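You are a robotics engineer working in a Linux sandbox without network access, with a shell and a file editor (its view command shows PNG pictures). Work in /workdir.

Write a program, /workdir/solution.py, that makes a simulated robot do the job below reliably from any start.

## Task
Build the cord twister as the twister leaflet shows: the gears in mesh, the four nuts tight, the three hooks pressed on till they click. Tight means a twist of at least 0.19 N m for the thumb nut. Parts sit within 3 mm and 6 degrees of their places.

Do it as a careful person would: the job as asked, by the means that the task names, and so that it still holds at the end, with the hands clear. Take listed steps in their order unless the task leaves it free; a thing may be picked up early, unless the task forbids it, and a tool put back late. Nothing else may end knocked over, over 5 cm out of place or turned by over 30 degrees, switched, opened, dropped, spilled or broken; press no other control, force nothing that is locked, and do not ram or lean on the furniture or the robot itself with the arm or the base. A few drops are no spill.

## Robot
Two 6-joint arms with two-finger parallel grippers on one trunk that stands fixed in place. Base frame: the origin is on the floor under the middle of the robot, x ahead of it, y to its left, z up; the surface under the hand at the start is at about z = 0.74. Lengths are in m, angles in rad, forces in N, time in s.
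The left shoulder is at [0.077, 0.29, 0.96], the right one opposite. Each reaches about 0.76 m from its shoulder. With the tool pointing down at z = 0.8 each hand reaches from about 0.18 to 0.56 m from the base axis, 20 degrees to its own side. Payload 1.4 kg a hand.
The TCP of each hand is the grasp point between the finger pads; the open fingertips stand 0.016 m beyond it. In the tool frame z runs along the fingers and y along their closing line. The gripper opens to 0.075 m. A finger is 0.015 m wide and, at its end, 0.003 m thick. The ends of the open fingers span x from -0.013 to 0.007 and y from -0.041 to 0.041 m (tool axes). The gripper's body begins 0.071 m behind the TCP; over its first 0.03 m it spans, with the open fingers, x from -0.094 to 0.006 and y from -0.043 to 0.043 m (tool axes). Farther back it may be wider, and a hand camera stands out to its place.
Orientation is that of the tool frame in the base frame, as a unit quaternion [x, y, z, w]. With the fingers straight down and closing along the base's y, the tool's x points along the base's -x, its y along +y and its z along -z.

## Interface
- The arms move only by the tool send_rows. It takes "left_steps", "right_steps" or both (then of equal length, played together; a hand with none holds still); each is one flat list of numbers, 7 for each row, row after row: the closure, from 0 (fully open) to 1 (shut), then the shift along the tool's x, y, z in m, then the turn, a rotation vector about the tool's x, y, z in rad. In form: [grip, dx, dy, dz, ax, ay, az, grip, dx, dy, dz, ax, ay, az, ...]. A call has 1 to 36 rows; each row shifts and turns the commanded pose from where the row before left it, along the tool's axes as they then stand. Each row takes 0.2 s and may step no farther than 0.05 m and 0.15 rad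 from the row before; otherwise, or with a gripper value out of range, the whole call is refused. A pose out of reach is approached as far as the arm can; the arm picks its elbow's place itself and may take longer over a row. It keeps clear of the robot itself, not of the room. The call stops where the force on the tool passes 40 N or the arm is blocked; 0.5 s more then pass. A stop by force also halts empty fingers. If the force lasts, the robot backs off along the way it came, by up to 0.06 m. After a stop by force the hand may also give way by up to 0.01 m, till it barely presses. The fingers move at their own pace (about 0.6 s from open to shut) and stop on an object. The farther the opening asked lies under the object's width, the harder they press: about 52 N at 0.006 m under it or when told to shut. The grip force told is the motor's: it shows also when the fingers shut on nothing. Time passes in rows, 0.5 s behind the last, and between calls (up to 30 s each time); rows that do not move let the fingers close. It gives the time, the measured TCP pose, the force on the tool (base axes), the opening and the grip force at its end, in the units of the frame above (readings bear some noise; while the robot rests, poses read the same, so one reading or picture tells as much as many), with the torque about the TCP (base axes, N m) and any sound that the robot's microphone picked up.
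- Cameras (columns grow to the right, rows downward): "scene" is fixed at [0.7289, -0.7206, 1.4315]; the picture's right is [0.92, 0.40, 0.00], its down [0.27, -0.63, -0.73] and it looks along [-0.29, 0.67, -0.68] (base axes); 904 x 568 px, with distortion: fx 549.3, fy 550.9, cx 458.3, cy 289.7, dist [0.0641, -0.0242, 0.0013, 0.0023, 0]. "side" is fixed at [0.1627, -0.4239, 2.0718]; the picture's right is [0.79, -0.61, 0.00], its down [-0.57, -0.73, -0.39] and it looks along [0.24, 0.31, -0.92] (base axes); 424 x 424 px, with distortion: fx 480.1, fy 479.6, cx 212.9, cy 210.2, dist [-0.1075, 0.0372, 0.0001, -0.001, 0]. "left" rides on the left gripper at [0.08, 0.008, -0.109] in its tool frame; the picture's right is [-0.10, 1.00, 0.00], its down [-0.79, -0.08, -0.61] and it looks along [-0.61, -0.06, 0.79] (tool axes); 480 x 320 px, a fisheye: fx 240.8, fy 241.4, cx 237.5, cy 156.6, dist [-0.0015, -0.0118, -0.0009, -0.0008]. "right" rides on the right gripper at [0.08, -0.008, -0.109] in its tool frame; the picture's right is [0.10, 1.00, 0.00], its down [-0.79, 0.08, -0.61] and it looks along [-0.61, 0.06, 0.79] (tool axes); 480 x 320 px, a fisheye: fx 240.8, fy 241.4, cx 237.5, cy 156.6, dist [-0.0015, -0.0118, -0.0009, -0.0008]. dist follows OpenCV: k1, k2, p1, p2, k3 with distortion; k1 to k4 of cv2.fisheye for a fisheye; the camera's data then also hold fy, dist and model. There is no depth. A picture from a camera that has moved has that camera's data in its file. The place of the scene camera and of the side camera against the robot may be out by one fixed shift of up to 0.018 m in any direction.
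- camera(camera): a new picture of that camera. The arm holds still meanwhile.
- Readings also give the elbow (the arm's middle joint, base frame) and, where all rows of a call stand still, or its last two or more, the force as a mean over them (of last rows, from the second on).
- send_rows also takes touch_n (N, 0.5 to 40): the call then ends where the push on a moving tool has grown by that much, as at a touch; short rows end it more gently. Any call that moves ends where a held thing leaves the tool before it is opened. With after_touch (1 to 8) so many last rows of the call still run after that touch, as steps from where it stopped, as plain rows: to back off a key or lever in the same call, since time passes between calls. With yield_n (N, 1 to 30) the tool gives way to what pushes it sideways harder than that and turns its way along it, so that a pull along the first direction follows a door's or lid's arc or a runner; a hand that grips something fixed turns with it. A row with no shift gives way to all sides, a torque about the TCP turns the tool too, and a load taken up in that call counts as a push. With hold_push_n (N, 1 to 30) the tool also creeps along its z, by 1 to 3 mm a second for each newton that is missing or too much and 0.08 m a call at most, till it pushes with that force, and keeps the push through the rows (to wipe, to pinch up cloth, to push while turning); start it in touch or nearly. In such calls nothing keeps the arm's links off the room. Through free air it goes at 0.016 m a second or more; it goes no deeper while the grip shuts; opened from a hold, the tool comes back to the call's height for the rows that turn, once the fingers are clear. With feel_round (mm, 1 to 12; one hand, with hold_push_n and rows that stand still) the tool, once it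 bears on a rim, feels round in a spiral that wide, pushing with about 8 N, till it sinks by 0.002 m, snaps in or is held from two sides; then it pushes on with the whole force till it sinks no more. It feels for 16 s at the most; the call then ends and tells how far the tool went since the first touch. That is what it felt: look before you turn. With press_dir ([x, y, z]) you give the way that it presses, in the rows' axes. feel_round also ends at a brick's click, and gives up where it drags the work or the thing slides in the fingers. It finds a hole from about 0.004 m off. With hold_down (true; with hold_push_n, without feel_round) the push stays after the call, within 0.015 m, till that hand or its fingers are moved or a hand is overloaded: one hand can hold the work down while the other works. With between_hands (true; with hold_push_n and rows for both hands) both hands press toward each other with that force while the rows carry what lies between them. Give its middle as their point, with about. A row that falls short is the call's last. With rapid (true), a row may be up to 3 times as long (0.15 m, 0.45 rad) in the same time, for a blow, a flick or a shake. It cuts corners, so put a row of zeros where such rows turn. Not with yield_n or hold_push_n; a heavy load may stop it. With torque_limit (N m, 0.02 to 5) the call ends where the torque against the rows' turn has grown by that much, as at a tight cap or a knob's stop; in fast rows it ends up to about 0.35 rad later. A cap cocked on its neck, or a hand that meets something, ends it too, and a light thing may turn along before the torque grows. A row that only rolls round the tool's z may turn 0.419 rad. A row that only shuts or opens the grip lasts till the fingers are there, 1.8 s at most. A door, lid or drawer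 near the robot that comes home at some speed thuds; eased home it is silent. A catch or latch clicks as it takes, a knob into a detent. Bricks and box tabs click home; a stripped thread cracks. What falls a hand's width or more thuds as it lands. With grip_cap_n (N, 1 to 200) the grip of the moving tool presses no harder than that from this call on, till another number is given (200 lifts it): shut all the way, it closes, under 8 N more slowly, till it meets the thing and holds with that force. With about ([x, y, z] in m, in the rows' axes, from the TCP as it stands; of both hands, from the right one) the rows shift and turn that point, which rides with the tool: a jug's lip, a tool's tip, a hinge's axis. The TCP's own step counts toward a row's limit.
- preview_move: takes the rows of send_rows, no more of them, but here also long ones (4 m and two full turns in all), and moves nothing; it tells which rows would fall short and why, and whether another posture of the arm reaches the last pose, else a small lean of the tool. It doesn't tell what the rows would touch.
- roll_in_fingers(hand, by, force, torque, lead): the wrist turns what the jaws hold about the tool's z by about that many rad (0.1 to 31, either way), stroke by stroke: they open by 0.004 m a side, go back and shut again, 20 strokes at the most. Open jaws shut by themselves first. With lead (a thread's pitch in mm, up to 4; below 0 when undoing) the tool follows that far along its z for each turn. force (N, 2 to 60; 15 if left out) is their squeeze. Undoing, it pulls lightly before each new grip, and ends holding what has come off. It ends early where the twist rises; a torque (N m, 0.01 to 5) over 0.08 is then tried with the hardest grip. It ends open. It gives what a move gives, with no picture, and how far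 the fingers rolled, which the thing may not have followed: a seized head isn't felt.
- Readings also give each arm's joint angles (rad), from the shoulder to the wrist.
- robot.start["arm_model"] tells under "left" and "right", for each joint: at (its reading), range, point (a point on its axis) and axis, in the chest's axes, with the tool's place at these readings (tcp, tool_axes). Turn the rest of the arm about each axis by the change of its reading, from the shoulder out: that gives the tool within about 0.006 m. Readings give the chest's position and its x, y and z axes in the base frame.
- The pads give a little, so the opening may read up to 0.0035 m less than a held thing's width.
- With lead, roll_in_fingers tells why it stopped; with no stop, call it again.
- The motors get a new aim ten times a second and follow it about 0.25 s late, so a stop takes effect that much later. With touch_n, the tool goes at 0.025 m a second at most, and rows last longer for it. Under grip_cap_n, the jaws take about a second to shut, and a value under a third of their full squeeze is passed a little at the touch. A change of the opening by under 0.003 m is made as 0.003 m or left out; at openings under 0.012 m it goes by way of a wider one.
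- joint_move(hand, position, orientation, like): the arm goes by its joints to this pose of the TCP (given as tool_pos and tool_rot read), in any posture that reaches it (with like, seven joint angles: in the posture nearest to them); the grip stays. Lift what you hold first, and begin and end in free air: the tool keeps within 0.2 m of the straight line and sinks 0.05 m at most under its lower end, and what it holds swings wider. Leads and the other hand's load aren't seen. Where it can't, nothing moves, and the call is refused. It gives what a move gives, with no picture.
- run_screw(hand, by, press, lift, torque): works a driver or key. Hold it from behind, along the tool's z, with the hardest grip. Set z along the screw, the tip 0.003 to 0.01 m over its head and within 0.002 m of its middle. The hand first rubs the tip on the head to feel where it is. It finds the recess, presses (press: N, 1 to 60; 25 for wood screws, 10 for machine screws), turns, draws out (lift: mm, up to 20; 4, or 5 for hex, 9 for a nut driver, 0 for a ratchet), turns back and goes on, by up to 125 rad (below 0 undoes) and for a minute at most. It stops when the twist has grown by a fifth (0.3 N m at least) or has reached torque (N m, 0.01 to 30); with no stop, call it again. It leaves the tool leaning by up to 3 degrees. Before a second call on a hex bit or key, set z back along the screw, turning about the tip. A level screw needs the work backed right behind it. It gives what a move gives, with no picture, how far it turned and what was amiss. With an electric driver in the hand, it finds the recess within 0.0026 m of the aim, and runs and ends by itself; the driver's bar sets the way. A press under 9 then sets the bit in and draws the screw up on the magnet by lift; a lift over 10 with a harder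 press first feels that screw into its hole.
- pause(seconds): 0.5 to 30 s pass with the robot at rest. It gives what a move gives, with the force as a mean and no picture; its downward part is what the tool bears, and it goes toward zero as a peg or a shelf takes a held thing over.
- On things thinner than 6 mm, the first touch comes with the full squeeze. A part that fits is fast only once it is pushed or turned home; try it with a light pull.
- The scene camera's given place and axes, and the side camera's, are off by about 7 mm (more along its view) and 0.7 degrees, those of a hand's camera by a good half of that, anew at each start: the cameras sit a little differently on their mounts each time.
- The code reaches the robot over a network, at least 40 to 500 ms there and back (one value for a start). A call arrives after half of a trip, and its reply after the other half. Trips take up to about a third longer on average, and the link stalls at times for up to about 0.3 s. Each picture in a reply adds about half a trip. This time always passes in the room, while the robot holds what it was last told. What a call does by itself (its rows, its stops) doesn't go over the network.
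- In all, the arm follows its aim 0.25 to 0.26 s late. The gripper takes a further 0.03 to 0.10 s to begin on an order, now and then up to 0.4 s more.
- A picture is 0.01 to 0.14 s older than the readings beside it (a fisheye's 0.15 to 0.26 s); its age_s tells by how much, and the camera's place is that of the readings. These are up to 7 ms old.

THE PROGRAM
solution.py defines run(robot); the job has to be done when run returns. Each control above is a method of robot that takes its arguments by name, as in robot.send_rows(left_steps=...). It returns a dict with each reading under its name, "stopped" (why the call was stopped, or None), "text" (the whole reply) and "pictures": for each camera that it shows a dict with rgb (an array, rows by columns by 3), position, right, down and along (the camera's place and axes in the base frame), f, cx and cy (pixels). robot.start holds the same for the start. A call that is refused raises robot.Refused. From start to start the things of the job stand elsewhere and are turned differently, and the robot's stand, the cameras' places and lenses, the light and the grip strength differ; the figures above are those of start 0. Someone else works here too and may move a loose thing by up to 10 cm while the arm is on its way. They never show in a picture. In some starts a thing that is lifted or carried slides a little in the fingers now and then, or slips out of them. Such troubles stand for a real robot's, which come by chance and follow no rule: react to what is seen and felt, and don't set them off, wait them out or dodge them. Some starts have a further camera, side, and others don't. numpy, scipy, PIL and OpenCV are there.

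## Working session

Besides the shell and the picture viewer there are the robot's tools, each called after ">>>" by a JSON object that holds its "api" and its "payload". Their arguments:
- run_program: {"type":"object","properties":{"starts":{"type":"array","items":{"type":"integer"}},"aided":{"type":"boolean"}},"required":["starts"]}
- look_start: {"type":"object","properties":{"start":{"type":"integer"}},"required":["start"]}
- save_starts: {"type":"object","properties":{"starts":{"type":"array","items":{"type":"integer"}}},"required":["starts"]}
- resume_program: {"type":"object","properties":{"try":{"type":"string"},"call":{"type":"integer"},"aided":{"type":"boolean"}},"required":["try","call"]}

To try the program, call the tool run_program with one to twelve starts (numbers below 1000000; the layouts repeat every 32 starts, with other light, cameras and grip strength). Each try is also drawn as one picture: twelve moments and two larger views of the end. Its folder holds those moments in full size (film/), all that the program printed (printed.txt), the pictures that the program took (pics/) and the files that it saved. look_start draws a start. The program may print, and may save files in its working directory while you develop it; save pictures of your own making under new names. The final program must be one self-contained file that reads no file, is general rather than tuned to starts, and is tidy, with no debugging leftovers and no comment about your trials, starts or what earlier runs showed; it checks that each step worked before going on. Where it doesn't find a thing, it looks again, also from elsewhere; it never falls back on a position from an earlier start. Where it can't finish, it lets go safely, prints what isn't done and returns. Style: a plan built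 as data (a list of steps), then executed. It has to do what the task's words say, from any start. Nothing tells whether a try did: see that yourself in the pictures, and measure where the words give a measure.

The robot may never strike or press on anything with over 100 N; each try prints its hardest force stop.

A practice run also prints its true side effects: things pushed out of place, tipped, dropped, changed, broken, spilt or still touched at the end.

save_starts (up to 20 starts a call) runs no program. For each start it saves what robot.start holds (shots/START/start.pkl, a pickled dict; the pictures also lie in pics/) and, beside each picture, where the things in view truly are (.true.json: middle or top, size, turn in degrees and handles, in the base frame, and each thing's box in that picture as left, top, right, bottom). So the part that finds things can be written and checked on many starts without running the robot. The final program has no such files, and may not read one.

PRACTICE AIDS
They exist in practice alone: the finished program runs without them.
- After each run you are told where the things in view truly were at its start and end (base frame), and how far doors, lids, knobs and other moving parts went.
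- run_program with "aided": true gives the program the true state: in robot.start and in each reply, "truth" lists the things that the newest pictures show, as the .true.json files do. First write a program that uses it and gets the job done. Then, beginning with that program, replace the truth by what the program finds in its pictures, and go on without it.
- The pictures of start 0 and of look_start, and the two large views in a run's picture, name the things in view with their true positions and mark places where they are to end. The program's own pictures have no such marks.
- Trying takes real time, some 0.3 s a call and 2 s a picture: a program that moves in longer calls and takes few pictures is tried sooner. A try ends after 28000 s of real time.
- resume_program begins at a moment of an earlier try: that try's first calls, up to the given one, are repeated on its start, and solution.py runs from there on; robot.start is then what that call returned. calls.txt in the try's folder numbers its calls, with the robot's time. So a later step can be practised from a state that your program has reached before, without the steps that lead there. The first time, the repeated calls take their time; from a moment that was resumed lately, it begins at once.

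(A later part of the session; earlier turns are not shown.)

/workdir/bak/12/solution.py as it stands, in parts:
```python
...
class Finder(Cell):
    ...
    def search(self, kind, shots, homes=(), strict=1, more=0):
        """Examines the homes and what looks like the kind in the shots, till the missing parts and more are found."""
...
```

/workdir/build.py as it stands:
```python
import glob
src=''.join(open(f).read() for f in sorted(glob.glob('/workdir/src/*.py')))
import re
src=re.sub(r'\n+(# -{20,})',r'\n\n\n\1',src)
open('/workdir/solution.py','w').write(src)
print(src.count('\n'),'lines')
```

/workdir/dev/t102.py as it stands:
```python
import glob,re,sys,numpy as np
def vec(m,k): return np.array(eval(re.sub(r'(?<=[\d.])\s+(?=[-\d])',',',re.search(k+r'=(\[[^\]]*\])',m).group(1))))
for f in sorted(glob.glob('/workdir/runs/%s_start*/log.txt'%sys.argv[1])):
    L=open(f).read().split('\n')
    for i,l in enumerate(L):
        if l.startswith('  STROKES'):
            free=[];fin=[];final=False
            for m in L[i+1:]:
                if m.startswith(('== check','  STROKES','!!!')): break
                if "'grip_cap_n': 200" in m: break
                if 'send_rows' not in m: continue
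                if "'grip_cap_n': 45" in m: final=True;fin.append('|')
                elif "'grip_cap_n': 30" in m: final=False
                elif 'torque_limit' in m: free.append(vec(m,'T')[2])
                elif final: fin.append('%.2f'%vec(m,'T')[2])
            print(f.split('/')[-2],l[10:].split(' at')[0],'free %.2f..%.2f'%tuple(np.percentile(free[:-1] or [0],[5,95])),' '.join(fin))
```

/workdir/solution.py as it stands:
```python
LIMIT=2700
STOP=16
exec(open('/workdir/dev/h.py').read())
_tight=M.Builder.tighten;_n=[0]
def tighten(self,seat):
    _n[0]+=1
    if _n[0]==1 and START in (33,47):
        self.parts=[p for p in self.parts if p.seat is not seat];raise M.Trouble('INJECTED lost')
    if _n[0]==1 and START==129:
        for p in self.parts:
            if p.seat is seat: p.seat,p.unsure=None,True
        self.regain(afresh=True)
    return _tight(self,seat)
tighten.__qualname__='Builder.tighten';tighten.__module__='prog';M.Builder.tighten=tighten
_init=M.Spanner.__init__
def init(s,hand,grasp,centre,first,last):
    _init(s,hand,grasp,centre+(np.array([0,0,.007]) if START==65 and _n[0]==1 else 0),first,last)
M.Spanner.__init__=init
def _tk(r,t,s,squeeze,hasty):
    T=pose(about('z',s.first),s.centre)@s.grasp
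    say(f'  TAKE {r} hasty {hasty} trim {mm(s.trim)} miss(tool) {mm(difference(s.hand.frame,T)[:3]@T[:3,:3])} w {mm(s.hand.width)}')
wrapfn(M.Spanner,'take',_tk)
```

```bash
cd /workdir && python build.py; cat > dev/t103.py <<'EOF'
import glob,re,sys,numpy as np
def vec(m,k): return np.array(eval(re.sub(r'(?<=[\d.])\s+(?=[-\d])',',',re.search(k+r'\s*(\[[^\]]*\])',m).group(1))))
for f in sorted(glob.glob('/workdir/runs/045_start*/log.txt')):
    L=open(f).read().split('\n')
    for i,l in enumerate(L):
        if l.startswith('  STROKES'):
            T=[];closes=0;sight=''
            for m in L[i+1:]:
                if m.startswith(('== check','  STROKES','!!!')): break
                if m.startswith('  SIGHT') and not sight: sight=m[8:60].split('mm')[0]
                if m.startswith('  TAKE'): T.append(('hasty True' in m,vec(m,'trim'),vec(m,r'miss\(tool\)'),float(m.split()[-1])))
                if re.search(r"send_rows . 3 \{'grip_cap_n'",m): closes+=1
            H=np.array([t[2] for t in T if t[0]])
            print(f.split('/')[-2][9:],l[10:].split(' at')[0],l.split()[-2],'sight',sight,'takes',len(T),'careful',closes,'trim',T[0][1],T[-1][1],'miss first',T[0][2],'hasty',H.min(0),H.max(0),'last',T[-1][2],'w',min(t[3] for t in T))
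EOF
python dev/t103.py; python dev/t102.py 045
```

```text
2630 lines
105 right tilt 50 75.0..-15.0 sight [ 2.  -2.4 -0.8] takes 28 careful 3 trim [-0.9 -0.9 -0.7] [2.6 0.2 0.3] miss first [-1.1  2.4  0.6] hasty [-1.1  0.4 -1.4] [2.3 2.3 1.4] last [1.3 0.8 0.1] w 22.4
105 right tilt 35 75.0..-30.0 sight [ 4.3 -0.8  1.8] takes 23 careful 2 trim [ 0.3  0.3 -0.4] [6.4 2.2 6.6] miss first [1.7 2.  0.4] hasty [0.7 1.6 0.9] [2.8 3.5 4.1] last [-1.4  2.6 -1.8] w 22.0
120 left tilt 50 30.0..-65.0 sight [-0.9 -2.4 -0.8] takes 26 careful 2 trim [-0. -0. -0.] [ 0.1 -0.2 -0.8] miss first [1.  0.7 0.7] hasty [-1.2 -0.1 -1. ] [2.5 1.6 0.4] last [1.7 0.2 0.5] w 22.4
120 left tilt 50 0.0..-55.0 sight [-0.3 -1.9 -0.5] takes 43 careful 2 trim [-1.1 -1.2  0.1] [ 0.  -1.1  1.7] miss first [-2.5 -0.  -0.4] hasty [-2.8 -0.6 -1.9] [2.1 1.1 1.1] last [1.4 1.  0.4] w 22.4
122 left tilt 55 30.0..-55.0 sight [-0.9 -0.4  0.1] takes 27 careful 2 trim [-0.5 -0.3  0.9] [0.5 0.1 0.9] miss first [-1.1 -0.   0. ] hasty [-2.6 -0.8 -2.8] [2.9 1.  0.3] last [-1.3 -0.   0. ] w 22.3
122 left tilt 55 5.0..-35.0 sight [-0.1  0.2  0.6] takes 57 careful 2 trim [-0.1  1.3 -1.9] [-0.8  0.5 -2.8] miss first [2.4 1.  0.9] hasty [-1.1 -0.4 -0.9] [4.5 1.4 2.3] last [-1.4 -0.8  0.7] w 22.3
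123 left tilt 50 25.0..-70.0 sight [ 0.1 -2.6  0.6] takes 26 careful 2 trim [ 0.   0.4 -1.6] [-1.3 -0.  -1.5] miss first [-0.7  0.5 -0. ] hasty [-1.9 -0.2  0. ] [3.1 1.7 2.5] last [0.2 1.4 0.2] w 22.4
123 right tilt 60 65.0..-10.0 sight [ 2.8 -2.  -0. ] takes 32 careful 19 trim [-3.  -0.1 -1.5] [-0.9 -1.6 -2.1] miss first [0.4 1.1 0.4] hasty [-11.   -2.7  -1. ] [2.3 0.4 1.2] last [-0.4  0.  -0.2] w 22.2
126 left tilt 50 10.0..-45.0 sight [-0.2 -0.5  0.1] takes 47 careful 2 trim [-0.7  0.4 -1.2] [-0.8 -1.5 -1.1] miss first [1.3 0.4 0.7] hasty [-0.8 -0.3 -0.8] [3.8 1.9 2.5] last [ 0.4 -0.2 -0.3] w 22.7
126 right tilt 70 60.0..15.0 sight [ 1.5 -1.  -1.3] takes 50 careful 2 trim [ 0.6 -0.4 -0.4] [0.6 0.7 2. ] miss first [-0.4  0.7  1. ] hasty [-1.2  0.2 -0.3] [2.3 1.9 2.1] last [-1.9 -0.2 -1. ] w 22.4
129 left tilt 50 25.0..-60.0 sight [-0.6 -1.3 -0.7] takes 27 careful 2 trim [ 0.   0.  -0.9] [ 0.1  0.  -0.9] miss first [1.5 0.2 0.8] hasty [-0.7 -0.7 -1.2] [1.8 1.6 1.3] last [ 0.5 -0.3 -0. ] w 22.6
129 right tilt 65 75.0..15.0 sight [ 1.9 -1.6 -0.7] takes 39 careful 2 trim [ 2.7  1.2 -0.2] [ 0.4 -2.2  1.6] miss first [0.2 0.5 0.6] hasty [-1.2  0.4 -1. ] [3.1 2.3 1.6] last [-2.7  0.5 -1. ] w 22.6
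33 left tilt 50 25.0..-60.0 sight [-0.6  0.1  0.1] takes 26 careful 2 trim [ 1.3  1.1 -0.7] [-0.2 -0.9 -0.2] miss first [ 0.1 -0.1  0.9] hasty [-2.  -1.1  0. ] [1.9 0.5 2. ] last [-2.1 -0.2  0.4] w 22.4
33 right tilt 55 60.0..-5.0 sight [ 0.9 -1.8  0.7] takes 35 careful 2 trim [ 1.6 -0.1  2.1] [ 2.2 -0.8  3.9] miss first [0.6 1.1 0.3] hasty [-1.7  0.1 -0.5] [3.6 2.1 1.6] last [-1.2  0.1 -0.9] w 22.4
41 right tilt 45 70.0..-10.0 sight [ 0.6 -2.4 -0.4] takes 29 careful 2 trim [-0.2 -0.8 -1.4] [-0.2 -0.9 -1.5] miss first [ 1.  -0.2  0.2] hasty [-1.6 -0.7 -1.2] [3.1 1.2 1. ] last [ 0.8 -0.8 -0.1] w 22.3
41 right tilt 35 75.0..-30.0 sight [ 2.3 -2.9  1.1] takes 23 careful 2 trim [0.8 0.2 1.3] [5.2 1.4 5. ] miss first [0.2 0.9 0.5] hasty [-2.1 -0.2 -1.6] [2.2 1.5 1.8] last [ 1.3  1.2 -0.3] w 22.3
47 left tilt 45 40.0..-65.0 sight [0.8 0.1 0.2] takes 22 careful 2 trim [ 0. -0.  0.] [-0.8 -1.6  1.4] miss first [ 0.   0.9 -0.6] hasty [-1.3 -0.8 -1.2] [1.6 0.1 1.5] last [ 0.1  0.1 -0.3] w 22.3
47 left tilt 45 15.0..-60.0 sight [ 1.1 -1.2  0.5] takes 31 careful 2 trim [ 0.7 -0.4  0.1] [-0.  -0.9  2.2] miss first [ 0.8 -0.4  1.5] hasty [-3.5 -0.9 -1.2] [1.8 1.  1.5] last [-1.6 -0.7 -1.1] w 22.3
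65 left tilt 50 25.0..-60.0 sight [-1.5 -1.5 -0.4] takes 26 careful 2 trim [ 0.  -0.4 -0.7] [ 4.8 -0.6  8. ] miss first [-1.3  0.   0.1] hasty [-1.  -1.  -1.1] [1.2 0.5 0.9] last [1.1 0.7 0.1] w 22.0
65 right tilt 60 70.0..10.0 sight [ 1.9 -3.1  0.3] takes 41 careful 3 trim [-0.5 -0.2 -1.6] [ 1.3 -0.4 -2.1] miss first [1.1 0.7 0.7] hasty [-0.3  0.3 -0.7] [2.5 2.4 1.4] last [ 0.3  1.6 -0.4] w 22.6
94 left tilt 50 10.0..-45.0 sight [-0.8 -0.8  0. ] takes 45 careful 3 trim [-0. -0. -0.] [-0.3 -1.  -1.2] miss first [1.3 0.4 1.2] hasty [-1.7 -0.6 -0.7] [2.3 1.6 1.4] last [2.5 0.7 1.1] w 22.4
94 right tilt 70 60.0..10.0 sight [0.2 0.2 0.7] takes 50 careful 2 trim [ 0.9 -1.  -4.6] [-0.4 -0.4  0.3] miss first [ 1.4 -0.1  0.6] hasty [-2.1 -0.8  0.1] [3.4 1.  1.8] last [-0.7 -0.2 -0.4] w 22.4
045_start105 right tilt 50 free -0.01..0.06 | -0.02 -0.03 0.03 | 0.04 0.03 0.05 0.03 0.09 0.28 0.06 0.08 0.07 0.06 0.05 0.01 | 0.02 -0.05 0.01 | 0.31 0.36
045_start105 right tilt 35 free -0.03..0.06 | 0.01 -0.02 -0.04 | 0.29 0.27 0.36 0.36
045_start120 left tilt 50 free -0.02..0.05 | 0.01 -0.01 0.03 | 0.10 0.15 0.16 0.06 -0.04 0.10 0.22 0.23 0.31 0.42
045_start120 left tilt 50 free -0.01..0.07 | 0.01 -0.04 0.02 | 0.21 0.21 0.27 0.35
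045_start122 left tilt 55 free -0.02..0.05 | -0.04 0.00 -0.03 | 0.07 0.19 0.22 0.39 0.32
045_start122 left tilt 55 free -0.04..0.07 | -0.02 | 0.08 0.25 0.31 0.36
045_start123 left tilt 50 free -0.06..0.01 | 0.03 0.01 0.01 | 0.12 0.13 0.15 0.06 -0.03 0.10 0.22 0.27 0.31 0.38
045_start123 right tilt 60 free -0.01..0.07 | -0.03 -0.01 0.00 | 0.07 0.04 0.05 0.05 0.05 0.03 0.04 0.05 0.05 0.02 0.04 0.03 | 0.00 0.00 -0.03 | 0.09 0.20 0.15 0.24 0.26 0.42 0.48
045_start126 left tilt 50 free -0.03..0.05 | 0.00 -0.01 0.00 | 0.11 0.23 0.19 0.16 0.07 -0.08 0.11 0.23 0.30 0.29
045_start126 right tilt 70 free -0.04..0.07 | 0.01 -0.04 -0.03 | 0.02 -0.03 0.11 0.19 0.26 0.29 0.36
045_start129 left tilt 50 free -0.01..0.05 | | 0.16 0.24 0.31 0.46
045_start129 right tilt 65 free -0.05..0.06 | 0.00 -0.01 0.03 | 0.13 0.15 0.15 0.06 0.04 -0.01 0.26 0.24 0.34 0.32
045_start33 left tilt 50 free 0.01..0.08 | -0.04 -0.03 -0.01 | 0.19 0.26 0.29 0.35
045_start33 right tilt 55 free -0.02..0.07 | 0.01 0.04 -0.01 | -0.10 0.04 0.19 0.27 0.35 0.38
045_start41 right tilt 45 free -0.02..0.06 | | 0.14 0.00 -0.06 0.00 0.16 0.30 0.38
045_start41 right tilt 35 free 0.00..0.06 | -0.01 0.03 | 0.18 0.17 0.27 0.21 0.17 0.15 -0.08 -0.02 0.21 0.39 0.48
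045_start47 left tilt 45 free -0.06..0.04 | -0.01 -0.01 | 0.08 0.00 -0.05 0.05 0.15 0.16 0.23 0.36 0.45
045_start47 left tilt 45 free -0.05..0.04 | -0.01 0.01 0.01 | 0.21 0.22 0.33 0.38
045_start65 left tilt 50 free 0.00..0.06 | -0.03 0.04 0.04 | 0.36 0.42
045_start65 right tilt 60 free -0.03..0.09 | | 0.02 0.04 0.04 0.06 0.04 0.10 0.09 0.03 0.08 0.07 0.06 | 0.03 0.00 | 0.32 0.30
045_start94 left tilt 50 free -0.04..0.06 | 0.01 0.00 0.03 | 0.13 0.20 0.22 0.15 0.16 0.04 0.01 0.20 0.26 0.31 | 0.01 | 0.35
045_start94 right tilt 70 free -0.05..0.05 | 0.05 0.02 0.00 | 0.14 0.21 0.11 0.06 0.03 0.00 0.17 0.28 0.31
```

```bash
cd /workdir && python build.py && wc -l solution.py && python dev/chk.py; head -c 1500 solution.py; ls bak | tail -5
```

```text
2630 lines
2630 solution.py
undefined {}
unused []
self.x undefined set()
attrs unused set()
long [] lines 2625
"""Builds the cord twister with two arms, guided by the hand cameras."""
import copy
import functools
import itertools

import cv2
import numpy as np
from scipy.linalg import block_diag
from scipy.ndimage import map_coordinates
from scipy.spatial import ConvexHull
from scipy.spatial.transform import Rotation

MM = 0.001
DEG = np.pi / 180
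UP = np.array([0.0, 0.0, 1.0])


class Trouble(Exception):
    """A step did not work out; the message says what was seen or felt."""


# ---------------------------------------------------------------- poses

def unit(v):
    v = np.asarray(v, float)
    return v / (np.linalg.norm(v, axis=-1, keepdims=True) + 1e-12)


def wrap(angle, period=2 * np.pi):
    return (angle + period / 2) % period - period / 2


def turn(vector):
    """Rotation matrices of rotation vectors."""
    vector = np.array(vector, float)
    if vector.ndim == 1:
        return cv2.Rodrigues(vector)[0]
    return Rotation.from_rotvec(vector.reshape(-1, 3)).as_matrix().reshape(vector.shape + (3,))


def turn_vector(matrix):
    return Rotation.from_matrix(matrix[..., :3, :3]).as_rotvec()


def about(axis, angle):
    return turn(np.multiply.outer(angle, np.eye(3)["xyz".index(axis)]))


def pose(rotation=np.eye(3), place=(0, 0, 0)):
    rotation, place = np.asarray(rotation, float), np.asarray(place, float)
    result = np.zeros(np.broadcast_shapes(rotation.shape[:-2], place.shape[:-1]) + (4, 4))
    result[..., :3, :3], result[..., :3, 3], result[..., 3, 3] = rotation, pl10
11
12
solution_033.py
solution_044.py
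```

>>> {"api": "run_program", "payload": {"starts": [133,134,135,136,137,138,139,140,141,142,143]}}

```text
start 133: the program ran to its end; ended at 2065 s after 1114 calls; force stops 0; side effects: none; picture: runs/046_start133/film.png
truly, at the start (base frame, m): drive gear middle [0.539, 0.395, 0.783], turned 103.0 degrees; small gear middle [0.415, 0.29, 0.8], turned -90.0 degrees; small gear middle [0.355, 0.29, 0.8], turned -90.0 degrees; small gear middle [0.295, 0.29, 0.8], turned -90.0 degrees; spacer middle [0.373, -0.033, 0.766], turned 15.0 degrees; spacer middle [0.323, -0.025, 0.766], turned -96.0 degrees; spacer middle [0.312, -0.184, 0.766], turned 34.0 degrees; spacer middle [0.307, -0.138, 0.766], turned 159.0 degrees; gear cover middle [0.472, -0.107, 0.775], turned -90.0 degrees; thumb nut middle [0.322, 0.023, 0.755], turned -70.0 degrees; thumb nut middle [0.229, 0.132, 0.751], turned 63.0 degrees; thumb nut middle [0.341, -0.265, 0.747], turned 42.0 degrees; thumb nut middle [0.396, -0.224, 0.747], turned -178.0 degrees; strand hook middle [0.257, 0.218, 0.756], turned 117.0 degrees; strand hook middle [0.284, 0.355, 0.756], turned -38.0 degrees; strand hook middle [0.274, 0.396, 0.756], turned 25.0 degrees
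truly, at the end (base frame, m): drive gear middle [0.44, 0.115, 0.791], turned 89.0 degrees; small gear middle [0.48, 0.115, 0.805], turned -14.0 degrees; small gear middle [0.42, 0.15, 0.805], turned -114.0 degrees; small gear middle [0.419, 0.08, 0.805], turned -125.0 degrees; spacer middle [0.497, 0.173, 0.796], turned 45.0 degrees; spacer middle [0.497, 0.057, 0.796], turned -75.0 degrees; spacer middle [0.381, 0.057, 0.796], turned 54.0 degrees; spacer middle [0.382, 0.174, 0.796], turned -166.0 degrees; gear cover middle [0.44, 0.115, 0.825], turned -91.0 degrees; thumb nut middle [0.498, 0.173, 0.825], turned -75.0 degrees; thumb nut middle [0.381, 0.057, 0.825], turned 113.0 degrees; thumb nut middle [0.382, 0.173, 0.825], turned 26.0 degrees; thumb nut middle [0.497, 0.057, 0.825], turned 118.0 degrees; strand hook middle [0.42, 0.08, 0.842], turned -11.0 degrees; strand hook middle [0.42, 0.15, 0.842], turned -9.0 degrees; strand hook middle [0.481, 0.115, 0.842], turned -29.0 degrees
set nut 1 on: the left hand was stopped: stopped in row 8 (left hand): the held thing left the tool; the commanded pose is now the measured one
set nut 4 on: the thumb nut is not between the fingers
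press hook 3 on: the left hand did not get to its place: stopped in row 12 (left hand): the held thing left the tool; the commanded pose is now the measured one
The cord twister is built.

start 134: the program ran to its end; ended at 2048 s after 1082 calls; force stops 0; side effects: none; picture: runs/046_start134/film.png
truly, at the start (base frame, m): drive gear middle [0.459, 0.411, 0.783], turned 96.0 degrees; small gear middle [0.515, 0.29, 0.8], turned -90.0 degrees; small gear middle [0.455, 0.29, 0.8], turned -90.0 degrees; small gear middle [0.395, 0.29, 0.8], turned -90.0 degrees; spacer middle [0.4, 0.225, 0.766], turned 156.0 degrees; spacer middle [0.599, -0.006, 0.766], turned 100.0 degrees; spacer middle [0.456, -0.194, 0.766], turned -100.0 degrees; spacer middle [0.39, -0.14, 0.766], turned 175.0 degrees; gear cover middle [0.572, -0.107, 0.775], turned -90.0 degrees; thumb nut middle [0.328, -0.023, 0.751], turned -107.0 degrees; thumb nut middle [0.328, 0.065, 0.751], turned -65.0 degrees; thumb nut middle [0.335, -0.273, 0.747], turned 165.0 degrees; thumb nut middle [0.308, -0.092, 0.747], turned -117.0 degrees; strand hook middle [0.627, 0.377, 0.756], turned 166.0 degrees; strand hook middle [0.371, 0.357, 0.756], turned 59.0 degrees; strand hook middle [0.488, 0.234, 0.756], turned 31.0 degrees
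truly, at the end (base frame, m): drive gear middle [0.54, 0.115, 0.791], turned 80.0 degrees; small gear middle [0.581, 0.115, 0.805], turned -118.0 degrees; small gear middle [0.52, 0.15, 0.805], turned -8.0 degrees; small gear middle [0.52, 0.08, 0.805], turned 132.0 degrees; spacer middle [0.598, 0.057, 0.796], turned 147.0 degrees; spacer middle [0.599, 0.173, 0.796], turned 99.0 degrees; spacer middle [0.483, 0.057, 0.796], turned -70.0 degrees; spacer middle [0.483, 0.173, 0.796], turned -154.0 degrees; gear cover middle [0.54, 0.115, 0.825], turned -89.0 degrees; thumb nut middle [0.482, 0.173, 0.825], turned -52.0 degrees; thumb nut middle [0.598, 0.173, 0.825], turned 14.0 degrees; thumb nut middle [0.598, 0.057, 0.825], turned 168.0 degrees; thumb nut middle [0.482, 0.057, 0.825], turned -142.0 degrees; strand hook middle [0.581, 0.115, 0.842], turned -101.0 degrees; strand hook middle [0.521, 0.081, 0.842], turned 44.0 degrees; strand hook middle [0.52, 0.15, 0.842], turned -109.0 degrees
The cord twister is built.

start 135: the program ran to its end; ended at 1857 s after 1040 calls; force stops 0; side effects: none; picture: runs/046_start135/film.png
truly, at the start (base frame, m): drive gear middle [0.581, 0.222, 0.77], turned 176.0 degrees; small gear middle [0.465, 0.29, 0.8], turned -90.0 degrees; small gear middle [0.405, 0.29, 0.8], turned -90.0 degrees; small gear middle [0.345, 0.29, 0.8], turned -90.0 degrees; spacer middle [0.292, -0.017, 0.766], turned -21.0 degrees; spacer middle [0.59, 0.166, 0.766], turned 3.0 degrees; spacer middle [0.313, -0.17, 0.766], turned 28.0 degrees; spacer middle [0.426, -0.115, 0.766], turned -74.0 degrees; gear cover middle [0.522, -0.107, 0.775], turned -90.0 degrees; thumb nut middle [0.555, -0.022, 0.755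], turned 2.0 degrees; thumb nut middle [0.287, 0.049, 0.755], turned 135.0 degrees; thumb nut middle [0.306, -0.284, 0.747], turned -61.0 degrees; thumb nut middle [0.361, -0.253, 0.747], turned -33.0 degrees; strand hook middle [0.282, 0.25, 0.75], turned 128.0 degrees; strand hook middle [0.29, 0.309, 0.756], turned 166.0 degrees; strand hook middle [0.285, 0.337, 0.756], turned -91.0 degrees
truly, at the end (base frame, m): drive gear middle [0.489, 0.115, 0.791], turned -156.0 degrees; small gear middle [0.529, 0.115, 0.805], turned -115.0 degrees; small gear middle [0.469, 0.15, 0.805], turned -154.0 degrees; small gear middle [0.469, 0.08, 0.805], turned 165.0 degrees; spacer middle [0.43, 0.173, 0.796], turned 19.0 degrees; spacer middle [0.547, 0.173, 0.796], turned -6.0 degrees; spacer middle [0.431, 0.057, 0.796], turned 48.0 degrees; spacer middle [0.547, 0.057, 0.796], turned -53.0 degrees; gear cover middle [0.489, 0.115, 0.825], turned -89.0 degrees; thumb nut middle [0.547, 0.173, 0.825], turned -40.0 degrees; thumb nut middle [0.547, 0.057, 0.825], turned 120.0 degrees; thumb nut middle [0.431, 0.057, 0.825], turned -61.0 degrees; thumb nut middle [0.431, 0.173, 0.825], turned -50.0 degrees; strand hook middle [0.468, 0.15, 0.842], turned 147.0 degrees; strand hook middle [0.53, 0.115, 0.842], turned -30.0 degrees; strand hook middle [0.469, 0.08, 0.842], turned 132.0 degrees
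The cord twister is built.

start 136: the program ran to its end; ended at 2387 s after 1441 calls; force stops 0; side effects: none; picture: runs/046_start136/film.png
truly, at the start (base frame, m): drive gear middle [0.378, 0.437, 0.783], turned -73.0 degrees; small gear middle [0.515, 0.29, 0.8], turned -90.0 degrees; small gear middle [0.455, 0.29, 0.8], turned -90.0 degrees; small gear middle [0.395, 0.29, 0.8], turned -90.0 degrees; spacer middle [0.434, -0.07, 0.766], turned 82.0 degrees; spacer middle [0.354, 0.111, 0.766], turned 176.0 degrees; spacer middle [0.579, -0.26, 0.758], turned 156.0 degrees; spacer middle [0.47, -0.228, 0.748], turned 3.0 degrees; gear cover middle [0.572, -0.107, 0.775], turned -90.0 degrees; thumb nut middle [0.326, 0.069, 0.75], turned -140.0 degrees; thumb nut middle [0.349, -0.048, 0.755], turned 149.0 degrees; thumb nut middle [0.413, -0.252, 0.747], turned -100.0 degrees; thumb nut middle [0.427, -0.167, 0.755], turned 25.0 degrees; strand hook middle [0.575, 0.433, 0.756], turned -122.0 degrees; strand hook middle [0.517, 0.458, 0.75], turned 160.0 degrees; twister base middle [0.54, 0.115, 0.79], turned -90.0 degrees
truly, at the end (base frame, m): drive gear middle [0.54, 0.114, 0.791], turned -100.0 degrees; small gear middle [0.58, 0.113, 0.805], turned -116.0 degrees; small gear middle [0.52, 0.149, 0.805], turned 144.0 degrees; small gear middle [0.519, 0.078, 0.805], turned -107.0 degrees; spacer middle [0.598, 0.055, 0.796], turned 101.0 degrees; spacer middle [0.598, 0.171, 0.796], turned -163.0 degrees; spacer middle [0.481, 0.057, 0.796], turned -174.0 degrees; spacer middle [0.481, 0.172, 0.796], turned -175.0 degrees; gear cover middle [0.54, 0.113, 0.825], turned -90.0 degrees; thumb nut middle [0.598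, 0.171, 0.825], turned 160.0 degrees; thumb nut middle [0.597, 0.055, 0.825], turned 144.0 degrees; thumb nut middle [0.481, 0.056, 0.825], turned -94.0 degrees; thumb nut middle [0.482, 0.172, 0.825], turned 17.0 degrees; strand hook middle [0.519, 0.078, 0.842], turned -176.0 degrees; strand hook middle [0.58, 0.113, 0.842], turned -32.0 degrees; strand hook middle [0.52, 0.149, 0.842], turned 98.0 degrees
set nut 1 on: the thumb nut sits askew in the fingers
set nut 4 on: the thumb nut is not where it was
press hook 3 on: the hook does not go into its place
The cord twister is built.

start 137: the program ran to its end; ended at 1803 s after 976 calls; force stops 0; side effects: none; picture: runs/046_start137/film.png
truly, at the start (base frame, m): drive gear middle [0.658, 0.221, 0.783], turned -180.0 degrees; small gear middle [0.515, 0.14, 0.8], turned -90.0 degrees; small gear middle [0.455, 0.14, 0.8], turned -90.0 degrees; small gear middle [0.395, 0.14, 0.8], turned -90.0 degrees; spacer middle [0.362, 0.072, 0.766], turned 110.0 degrees; spacer middle [0.47, -0.137, 0.766], turned 103.0 degrees; spacer middle [0.583, -0.395, 0.758], turned -35.0 degrees; spacer middle [0.371, -0.393, 0.758], turned 51.0 degrees; gear cover middle [0.572, -0.257, 0.775], turned -90.0 degrees; thumb nut middle [0.349, 0.114, 0.755], turned -101.0 degrees; thumb nut middle [0.377, -0.131, 0.755], turned 73.0 degrees; thumb nut middle [0.486, -0.267, 0.755], turned 60.0 degrees; thumb nut middle [0.421, -0.41, 0.747], turned -14.0 degrees; strand hook middle [0.375, 0.005, 0.756], turned -152.0 degrees; strand hook middle [0.424, 0.194, 0.756], turned 178.0 degrees; strand hook middle [0.531, 0.267, 0.756], turned 33.0 degrees
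truly, at the end (base frame, m): drive gear middle [0.54, -0.035, 0.791], turned 132.0 degrees; small gear middle [0.58, -0.036, 0.805], turned -117.0 degrees; small gear middle [0.52, 0.0, 0.805], turned -98.0 degrees; small gear middle [0.519, -0.07, 0.805], turned -108.0 degrees; spacer middle [0.596, -0.095, 0.796], turned 78.0 degrees; spacer middle [0.599, 0.022, 0.796], turned 123.0 degrees; spacer middle [0.482, 0.023, 0.796], turned 3.0 degrees; spacer middle [0.48, -0.092, 0.796], turned 90.0 degrees; gear cover middle [0.54, -0.035, 0.825], turned -91.0 degrees; thumb nut middle [0.599, 0.022, 0.825], turned -162.0 degrees; thumb nut middle [0.483, 0.023, 0.825], turned 37.0 degrees; thumb nut middle [0.597, -0.094, 0.825], turned 49.0 degrees; thumb nut middle [0.481, -0.093, 0.825], turned -11.0 degrees; strand hook middle [0.581, -0.036, 0.842], turned 51.0 degrees; strand hook middle [0.52, 0.0, 0.842], turned -104.0 degrees; strand hook middle [0.519, -0.07, 0.842], turned -10.0 degrees
The cord twister is built.

start 138: the program ran to its end; ended at 2163 s after 1221 calls; force stops 0; side effects: none; picture: runs/046_start138/film.png
truly, at the start (base frame, m): drive gear middle [0.364, 0.048, 0.783], turned 148.0 degrees; small gear middle [0.515, 0.19, 0.8], turned -90.0 degrees; small gear middle [0.455, 0.19, 0.8], turned -90.0 degrees; small gear middle [0.395, 0.19, 0.8], turned -90.0 degrees; spacer middle [0.355, -0.016, 0.766], turned 148.0 degrees; spacer middle [0.675, -0.13, 0.758], turned -152.0 degrees; spacer middle [0.458, -0.348, 0.758], turned 106.0 degrees; spacer middle [0.409, -0.381, 0.758], turned 97.0 degrees; gear cover middle [0.572, -0.207, 0.775], turned -90.0 degrees; thumb nut middle [0.549, 0.13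, 0.755], turned 112.0 degrees; thumb nut middle [0.38, -0.074, 0.755], turned 136.0 degrees; thumb nut middle [0.433, -0.261, 0.755], turned 105.0 degrees; thumb nut middle [0.507, -0.324, 0.747], turned 155.0 degrees; strand hook middle [0.539, 0.262, 0.756], turned -100.0 degrees; strand hook middle [0.592, 0.298, 0.756], turned 41.0 degrees; strand hook middle [0.605, 0.227, 0.756], turned 133.0 degrees
truly, at the end (base frame, m): drive gear middle [0.539, 0.014, 0.791], turned -176.0 degrees; small gear middle [0.58, 0.013, 0.805], turned -111.0 degrees; small gear middle [0.52, 0.049, 0.805], turned -92.0 degrees; small gear middle [0.519, -0.021, 0.805], turned -105.0 degrees; spacer middle [0.597, -0.044, 0.796], turned 137.0 degrees; spacer middle [0.598, 0.071, 0.796], turned -113.0 degrees; spacer middle [0.482, 0.073, 0.796], turned 155.0 degrees; spacer middle [0.48, -0.044, 0.796], turned 136.0 degrees; gear cover middle [0.54, 0.013, 0.825], turned -91.0 degrees; thumb nut middle [0.598, 0.071, 0.825], turned 119.0 degrees; thumb nut middle [0.597, -0.045, 0.825], turned 93.0 degrees; thumb nut middle [0.482, 0.072, 0.825], turned 104.0 degrees; thumb nut middle [0.481, -0.044, 0.825], turned -136.0 degrees; strand hook middle [0.58, 0.013, 0.842], turned -100.0 degrees; strand hook middle [0.52, 0.049, 0.842], turned 62.0 degrees; strand hook middle [0.519, -0.021, 0.842], turned 62.0 degrees
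set nut 1 on: the nut is the other way up
set nut 1 on: the nut is the other way up
set nut 1 on: the left hand did not get to its place: stopped in row 4 (left hand): the held thing left the tool; the commanded pose is now the measured one
press hook 3 on: the hook sits askew in the fingers
press hook 3 on: the left hand did not get to its place: stopped in row 11 (left hand): the held thing left the tool; the commanded pose is now the measured one
The cord twister is built.

start 139: the program ran to its end; ended at 2227 s after 1035 calls; force stops 0; side effects: none; picture: runs/046_start139/film.png
truly, at the start (base frame, m): drive gear middle [0.709, 0.383, 0.783], turned -69.0 degrees; small gear middle [0.565, 0.29, 0.8], turned -90.0 degrees; small gear middle [0.505, 0.29, 0.8], turned -90.0 degrees; small gear middle [0.445, 0.29, 0.8], turned -90.0 degrees; spacer middle [0.581, 0.007, 0.766], turned 16.0 degrees; spacer middle [0.371, -0.037, 0.758], turned 122.0 degrees; spacer middle [0.399, -0.273, 0.758], turned 117.0 degrees; spacer middle [0.393, -0.152, 0.766], turned -149.0 degrees; gear cover middle [0.622, -0.107, 0.775], turned -90.0 degrees; thumb nut middle [0.707, 0.006, 0.755], turned -47.0 degrees; thumb nut middle [0.418, 0.168, 0.755], turned 177.0 degrees; thumb nut middle [0.552, -0.223, 0.747], turned -5.0 degrees; thumb nut middle [0.469, -0.225, 0.747], turned -136.0 degrees; strand hook middle [0.487, 0.496, 0.748], turned -106.0 degrees; strand hook middle [0.625, 0.387, 0.756], turned -153.0 degrees; strand hook middle [0.392, 0.246, 0.756], turned 121.0 degrees
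truly, at the end (base frame, m): drive gear middle [0.591, 0.114, 0.791], turned -73.0 degrees; small gear middle [0.632, 0.114, 0.805], turned -105.0 degrees; small gear middle [0.571, 0.15, 0.805], turned -116.0 degrees; small gear middle [0.57, 0.08, 0.805], turned -126.0 degrees; spacer middle [0.649, 0.172, 0.796], turned 25.0 degrees; spacer middle [0.648, 0.056, 0.796], turned 151.0 degrees; spacer middle [0.532, 0.057, 0.796], turned 146.0 degrees; spacer middle [0.534, 0.173, 0.796], turned -110.0 degrees; gear cover middle [0.59, 0.115, 0.825], turned -91.0 degrees; thumb nut middle [0.534, 0.173, 0.825], turned -79.0 degrees; thumb nut middle [0.65, 0.172, 0.825], turned 157.0 degrees; thumb nut middle [0.532, 0.057, 0.825], turned -113.0 degrees; thumb nut middle [0.648, 0.056, 0.825], turned -130.0 degrees; strand hook middle [0.632, 0.113, 0.842], turned -81.0 degrees; strand hook middle [0.57, 0.079, 0.842], turned -54.0 degrees; strand hook middle [0.571, 0.15, 0.842], turned 34.0 degrees
set nut 3 on: the right hand did not get to its place: stopped in row 4 (right hand): the held thing left the tool; the commanded pose is now the measured one
The cord twister is built.

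start 140: the program ran to its end; ended at 2045 s after 1089 calls; force stops 0; side effects: none; picture: runs/046_start140/film.png
truly, at the start (base frame, m): drive gear middle [0.576, 0.142, 0.783], turned 85.0 degrees; small gear middle [0.465, 0.19, 0.8], turned -90.0 degrees; small gear middle [0.405, 0.19, 0.8], turned -90.0 degrees; small gear middle [0.345, 0.19, 0.8], turned -90.0 degrees; spacer middle [0.521, -0.1, 0.766], turned -14.0 degrees; spacer middle [0.559, -0.111, 0.766], turned 114.0 degrees; spacer middle [0.435, -0.358, 0.758], turned 164.0 degrees; spacer middle [0.381, -0.197, 0.766], turned -8.0 degrees; gear cover middle [0.522, -0.207, 0.775], turned -90.0 degrees; thumb nut middle [0.628, -0.188, 0.752], turned -52.0 degrees; thumb nut middle [0.384, 0.136, 0.755], turned -24.0 degrees; thumb nut middle [0.544, -0.373, 0.747], turned -135.0 degrees; thumb nut middle [0.278, -0.279, 0.751], turned 150.0 degrees; strand hook middle [0.358, 0.315, 0.756], turned 39.0 degrees; strand hook middle [0.349, 0.26, 0.756], turned -83.0 degrees; strand hook middle [0.467, 0.237, 0.756], turned 48.0 degrees
truly, at the end (base frame, m): drive gear middle [0.49, 0.015, 0.791], turned 109.0 degrees; small gear middle [0.53, 0.014, 0.805], turned -108.0 degrees; small gear middle [0.47, 0.05, 0.805], turned -178.0 degrees; small gear middle [0.469, -0.02, 0.805], turned -9.0 degrees; spacer middle [0.549, 0.072, 0.796], turned -4.0 degrees; spacer middle [0.546, -0.044, 0.796], turned 124.0 degrees; spacer middle [0.432, 0.073, 0.796], turned -176.0 degrees; spacer middle [0.431, -0.043, 0.796], turned 100.0 degrees; gear cover middle [0.489, 0.015, 0.825], turned -90.0 degrees; thumb nut middle [0.431, -0.043, 0.825], turned -61.0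 degrees; thumb nut middle [0.548, 0.072, 0.825], turned -41.0 degrees; thumb nut middle [0.547, -0.044, 0.825], turned -142.0 degrees; thumb nut middle [0.432, 0.073, 0.825], turned -86.0 degrees; strand hook middle [0.47, 0.05, 0.842], turned -62.0 degrees; strand hook middle [0.53, 0.014, 0.842], turned -73.0 degrees; strand hook middle [0.469, -0.02, 0.842], turned 18.0 degrees
slide spacer 3 on: the right hand did not get to its place: stopped in row 7 (right hand): the held thing left the tool; the commanded pose is now the measured one
put the cover on: the right hand did not get to its place: stopped in row 5 (right hand): the held thing left the tool; the commanded pose is now the measured one
set nut 1 on: the thumb nut is not where it was
The cord twister is built.

start 141: the program ran to its end; ended at 1907 s after 1001 calls; force stops 0; side effects: none; picture: runs/046_start141/film.png
truly, at the start (base frame, m): drive gear middle [0.594, 0.423, 0.783], turned 25.0 degrees; small gear middle [0.515, 0.29, 0.8], turned -90.0 degrees; small gear middle [0.455, 0.29, 0.8], turned -90.0 degrees; small gear middle [0.395, 0.29, 0.8], turned -90.0 degrees; spacer middle [0.516, 0.002, 0.766], turned -41.0 degrees; spacer middle [0.447, -0.002, 0.766], turned -73.0 degrees; spacer middle [0.372, -0.152, 0.766], turned 77.0 degrees; spacer middle [0.547, -0.274, 0.758], turned 95.0 degrees; gear cover middle [0.572, -0.107, 0.775], turned -90.0 degrees; thumb nut middle [0.356, 0.083, 0.755], turned 90.0 degrees; thumb nut middle [0.344, 0.142, 0.755], turned 18.0 degrees; thumb nut middle [0.368, -0.2, 0.755], turned -74.0 degrees; thumb nut middle [0.661, -0.092, 0.755], turned -2.0 degrees; strand hook middle [0.377, 0.446, 0.75], turned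 -18.0 degrees; strand hook middle [0.347, 0.387, 0.756], turned -35.0 degrees; strand hook middle [0.584, 0.369, 0.756], turned -97.0 degrees
truly, at the end (base frame, m): drive gear middle [0.538, 0.115, 0.791], turned 21.0 degrees; small gear middle [0.579, 0.115, 0.805], turned -104.0 degrees; small gear middle [0.518, 0.15, 0.805], turned -26.0 degrees; small gear middle [0.518, 0.08, 0.805], turned 141.0 degrees; spacer middle [0.596, 0.173, 0.796], turned -22.0 degrees; spacer middle [0.596, 0.057, 0.796], turned -63.0 degrees; spacer middle [0.48, 0.172, 0.796], turned 119.0 degrees; spacer middle [0.48, 0.056, 0.796], turned 125.0 degrees; gear cover middle [0.538, 0.115, 0.825], turned -90.0 degrees; thumb nut middle [0.479, 0.172, 0.825], turned 78.0 degrees; thumb nut middle [0.595, 0.173, 0.825], turned -2.0 degrees; thumb nut middle [0.48, 0.056, 0.825], turned -159.0 degrees; thumb nut middle [0.596, 0.057, 0.825], turned 2.0 degrees; strand hook middle [0.518, 0.08, 0.842], turned 168.0 degrees; strand hook middle [0.579, 0.115, 0.842], turned -9.0 degrees; strand hook middle [0.518, 0.15, 0.842], turned 37.0 degrees
The cord twister is built.

start 142: the program ran to its end; ended at 2353 s after 1164 calls; force stops 0; side effects: none; picture: runs/046_start142/film.png
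truly, at the start (base frame, m): drive gear middle [0.441, 0.333, 0.783], turned 36.0 degrees; small gear middle [0.515, 0.24, 0.8], turned -90.0 degrees; small gear middle [0.455, 0.24, 0.8], turned -90.0 degrees; small gear middle [0.395, 0.24, 0.8], turned -90.0 degrees; spacer middle [0.32, 0.17, 0.758], turned 4.0 degrees; spacer middle [0.4, -0.013, 0.766], turned -80.0 degrees; spacer middle [0.44, -0.274, 0.758], turned 32.0 degrees; spacer middle [0.478, -0.332, 0.758], turned 159.0 degrees; gear cover middle [0.572, -0.157, 0.775], turned -90.0 degrees; thumb nut middle [0.365, 0.122, 0.755], turned -85.0 degrees; thumb nut middle [0.473, -0.12, 0.755], turned 7.0 degrees; thumb nut middle [0.328, -0.159, 0.751], turned -94.0 degrees; thumb nut middle [0.483, -0.19, 0.755], turned 56.0 degrees; strand hook middle [0.543, 0.312, 0.756], turned 92.0 degrees; strand hook middle [0.333, 0.25, 0.756], turned 29.0 degrees; strand hook middle [0.691, 0.293, 0.749], turned -153.0 degrees
truly, at the end (base frame, m): drive gear middle [0.54, 0.064, 0.791], turned 36.0 degrees; small gear middle [0.58, 0.063, 0.805], turned -106.0 degrees; small gear middle [0.52, 0.1, 0.805], turned -117.0 degrees; small gear middle [0.519, 0.03, 0.805], turned -102.0 degrees; spacer middle [0.596, 0.006, 0.796], turned -28.0 degrees; spacer middle [0.599, 0.121, 0.796], turned -61.0 degrees; spacer middle [0.482, 0.124, 0.796], turned 80.0 degrees; spacer middle [0.481, 0.008, 0.796], turned -160.0 degrees; gear cover middle [0.54, 0.064, 0.825], turned -91.0 degrees; thumb nut middle [0.599, 0.121, 0.825], turned -109.0 degrees; thumb nut middle [0.597, 0.005, 0.825], turned -1.0 degrees; thumb nut middle [0.481, 0.007, 0.825], turned -68.0 degrees; thumb nut middle [0.483,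 0.123, 0.825], turned 50.0 degrees; strand hook middle [0.52, 0.1, 0.842], turned 71.0 degrees; strand hook middle [0.581, 0.063, 0.842], turned -17.0 degrees; strand hook middle [0.519, 0.029, 0.842], turned -139.0 degrees
The cord twister is built.

start 143: the program ran to its end; ended at 2358 s after 1255 calls; force stops 0; side effects: none; picture: runs/046_start143/film.png
truly, at the start (base frame, m): drive gear middle [0.499, 0.369, 0.783], turned 21.0 degrees; small gear middle [0.565, 0.29, 0.8], turned -90.0 degrees; small gear middle [0.505, 0.29, 0.8], turned -90.0 degrees; small gear middle [0.445, 0.29, 0.8], turned -90.0 degrees; spacer middle [0.411, 0.215, 0.766], turned -28.0 degrees; spacer middle [0.458, 0.028, 0.766], turned -74.0 degrees; spacer middle [0.457, -0.09, 0.766], turned -43.0 degrees; spacer middle [0.403, -0.143, 0.766], turned 7.0 degrees; gear cover middle [0.622, -0.107, 0.775], turned -90.0 degrees; thumb nut middle [0.388, -0.058, 0.755], turned 162.0 degrees; thumb nut middle [0.607, 0.0, 0.755], turned -10.0 degrees; thumb nut middle [0.505, -0.282, 0.747], turned 164.0 degrees; thumb nut middle [0.376, -0.234, 0.747], turned 171.0 degrees; strand hook middle [0.55, 0.462, 0.748], turned 102.0 degrees; strand hook middle [0.71, 0.294, 0.756], turned -102.0 degrees; strand hook middle [0.724, 0.17, 0.75], turned 135.0 degrees
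truly, at the end (base frame, m): drive gear middle [0.588, 0.114, 0.791], turned 9.0 degrees; small gear middle [0.629, 0.114, 0.805], turned -121.0 degrees; small gear middle [0.568, 0.149, 0.805], turned -101.0 degrees; small gear middle [0.568, 0.079, 0.805], turned -110.0 degrees; spacer middle [0.53, 0.171, 0.796], turned -27.0 degrees; spacer middle [0.646, 0.172, 0.796], turned -53.0 degrees; spacer middle [0.647, 0.056, 0.796], turned -25.0 degrees; spacer middle [0.531, 0.056, 0.796], turned 27.0 degrees; gear cover middle [0.588, 0.115, 0.825], turned -90.0 degrees; thumb nut middle [0.647, 0.056, 0.825], turned 154.0 degrees; thumb nut middle [0.646, 0.172, 0.825], turned -66.0 degrees; thumb nut middle [0.531, 0.055, 0.825], turned 148.0 degrees; thumb nut middle [0.53, 0.171, 0.825], turned -169.0 degrees; strand hook middle [0.569, 0.078, 0.842], turned -31.0 degrees; strand hook middle [0.568, 0.148, 0.842], turned -77.0 degrees; strand hook middle [0.629, 0.114, 0.842], turned -32.0 degrees
The cord twister is built.
```

```bash
cd /workdir && md5sum solution.py && wc -l solution.py && cp solution.py bak/solution_046.py && mkdir -p bak/13 && cp src/*.py bak/13/ && ls runs | tail -12 && ls runs/046_start133 && ls runs/046_start133/film
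```

```text
ff1467f5fb79add95a633f54e4f997e1  solution.py
2630 solution.py
045_start94
046_start133
046_start134
046_start135
046_start136
046_start137
046_start138
046_start139
046_start140
046_start141
046_start142
046_start143
calls.txt
film
film.png
pics
printed.txt
solution.py
00_0s.png
01_54s.png
02_109s.png
03_184s.png
04_302s.png
05_476s.png
06_733s.png
07_905s.png
08_1120s.png
09_1379s.png
10_1700s.png
11_2065s.png
```

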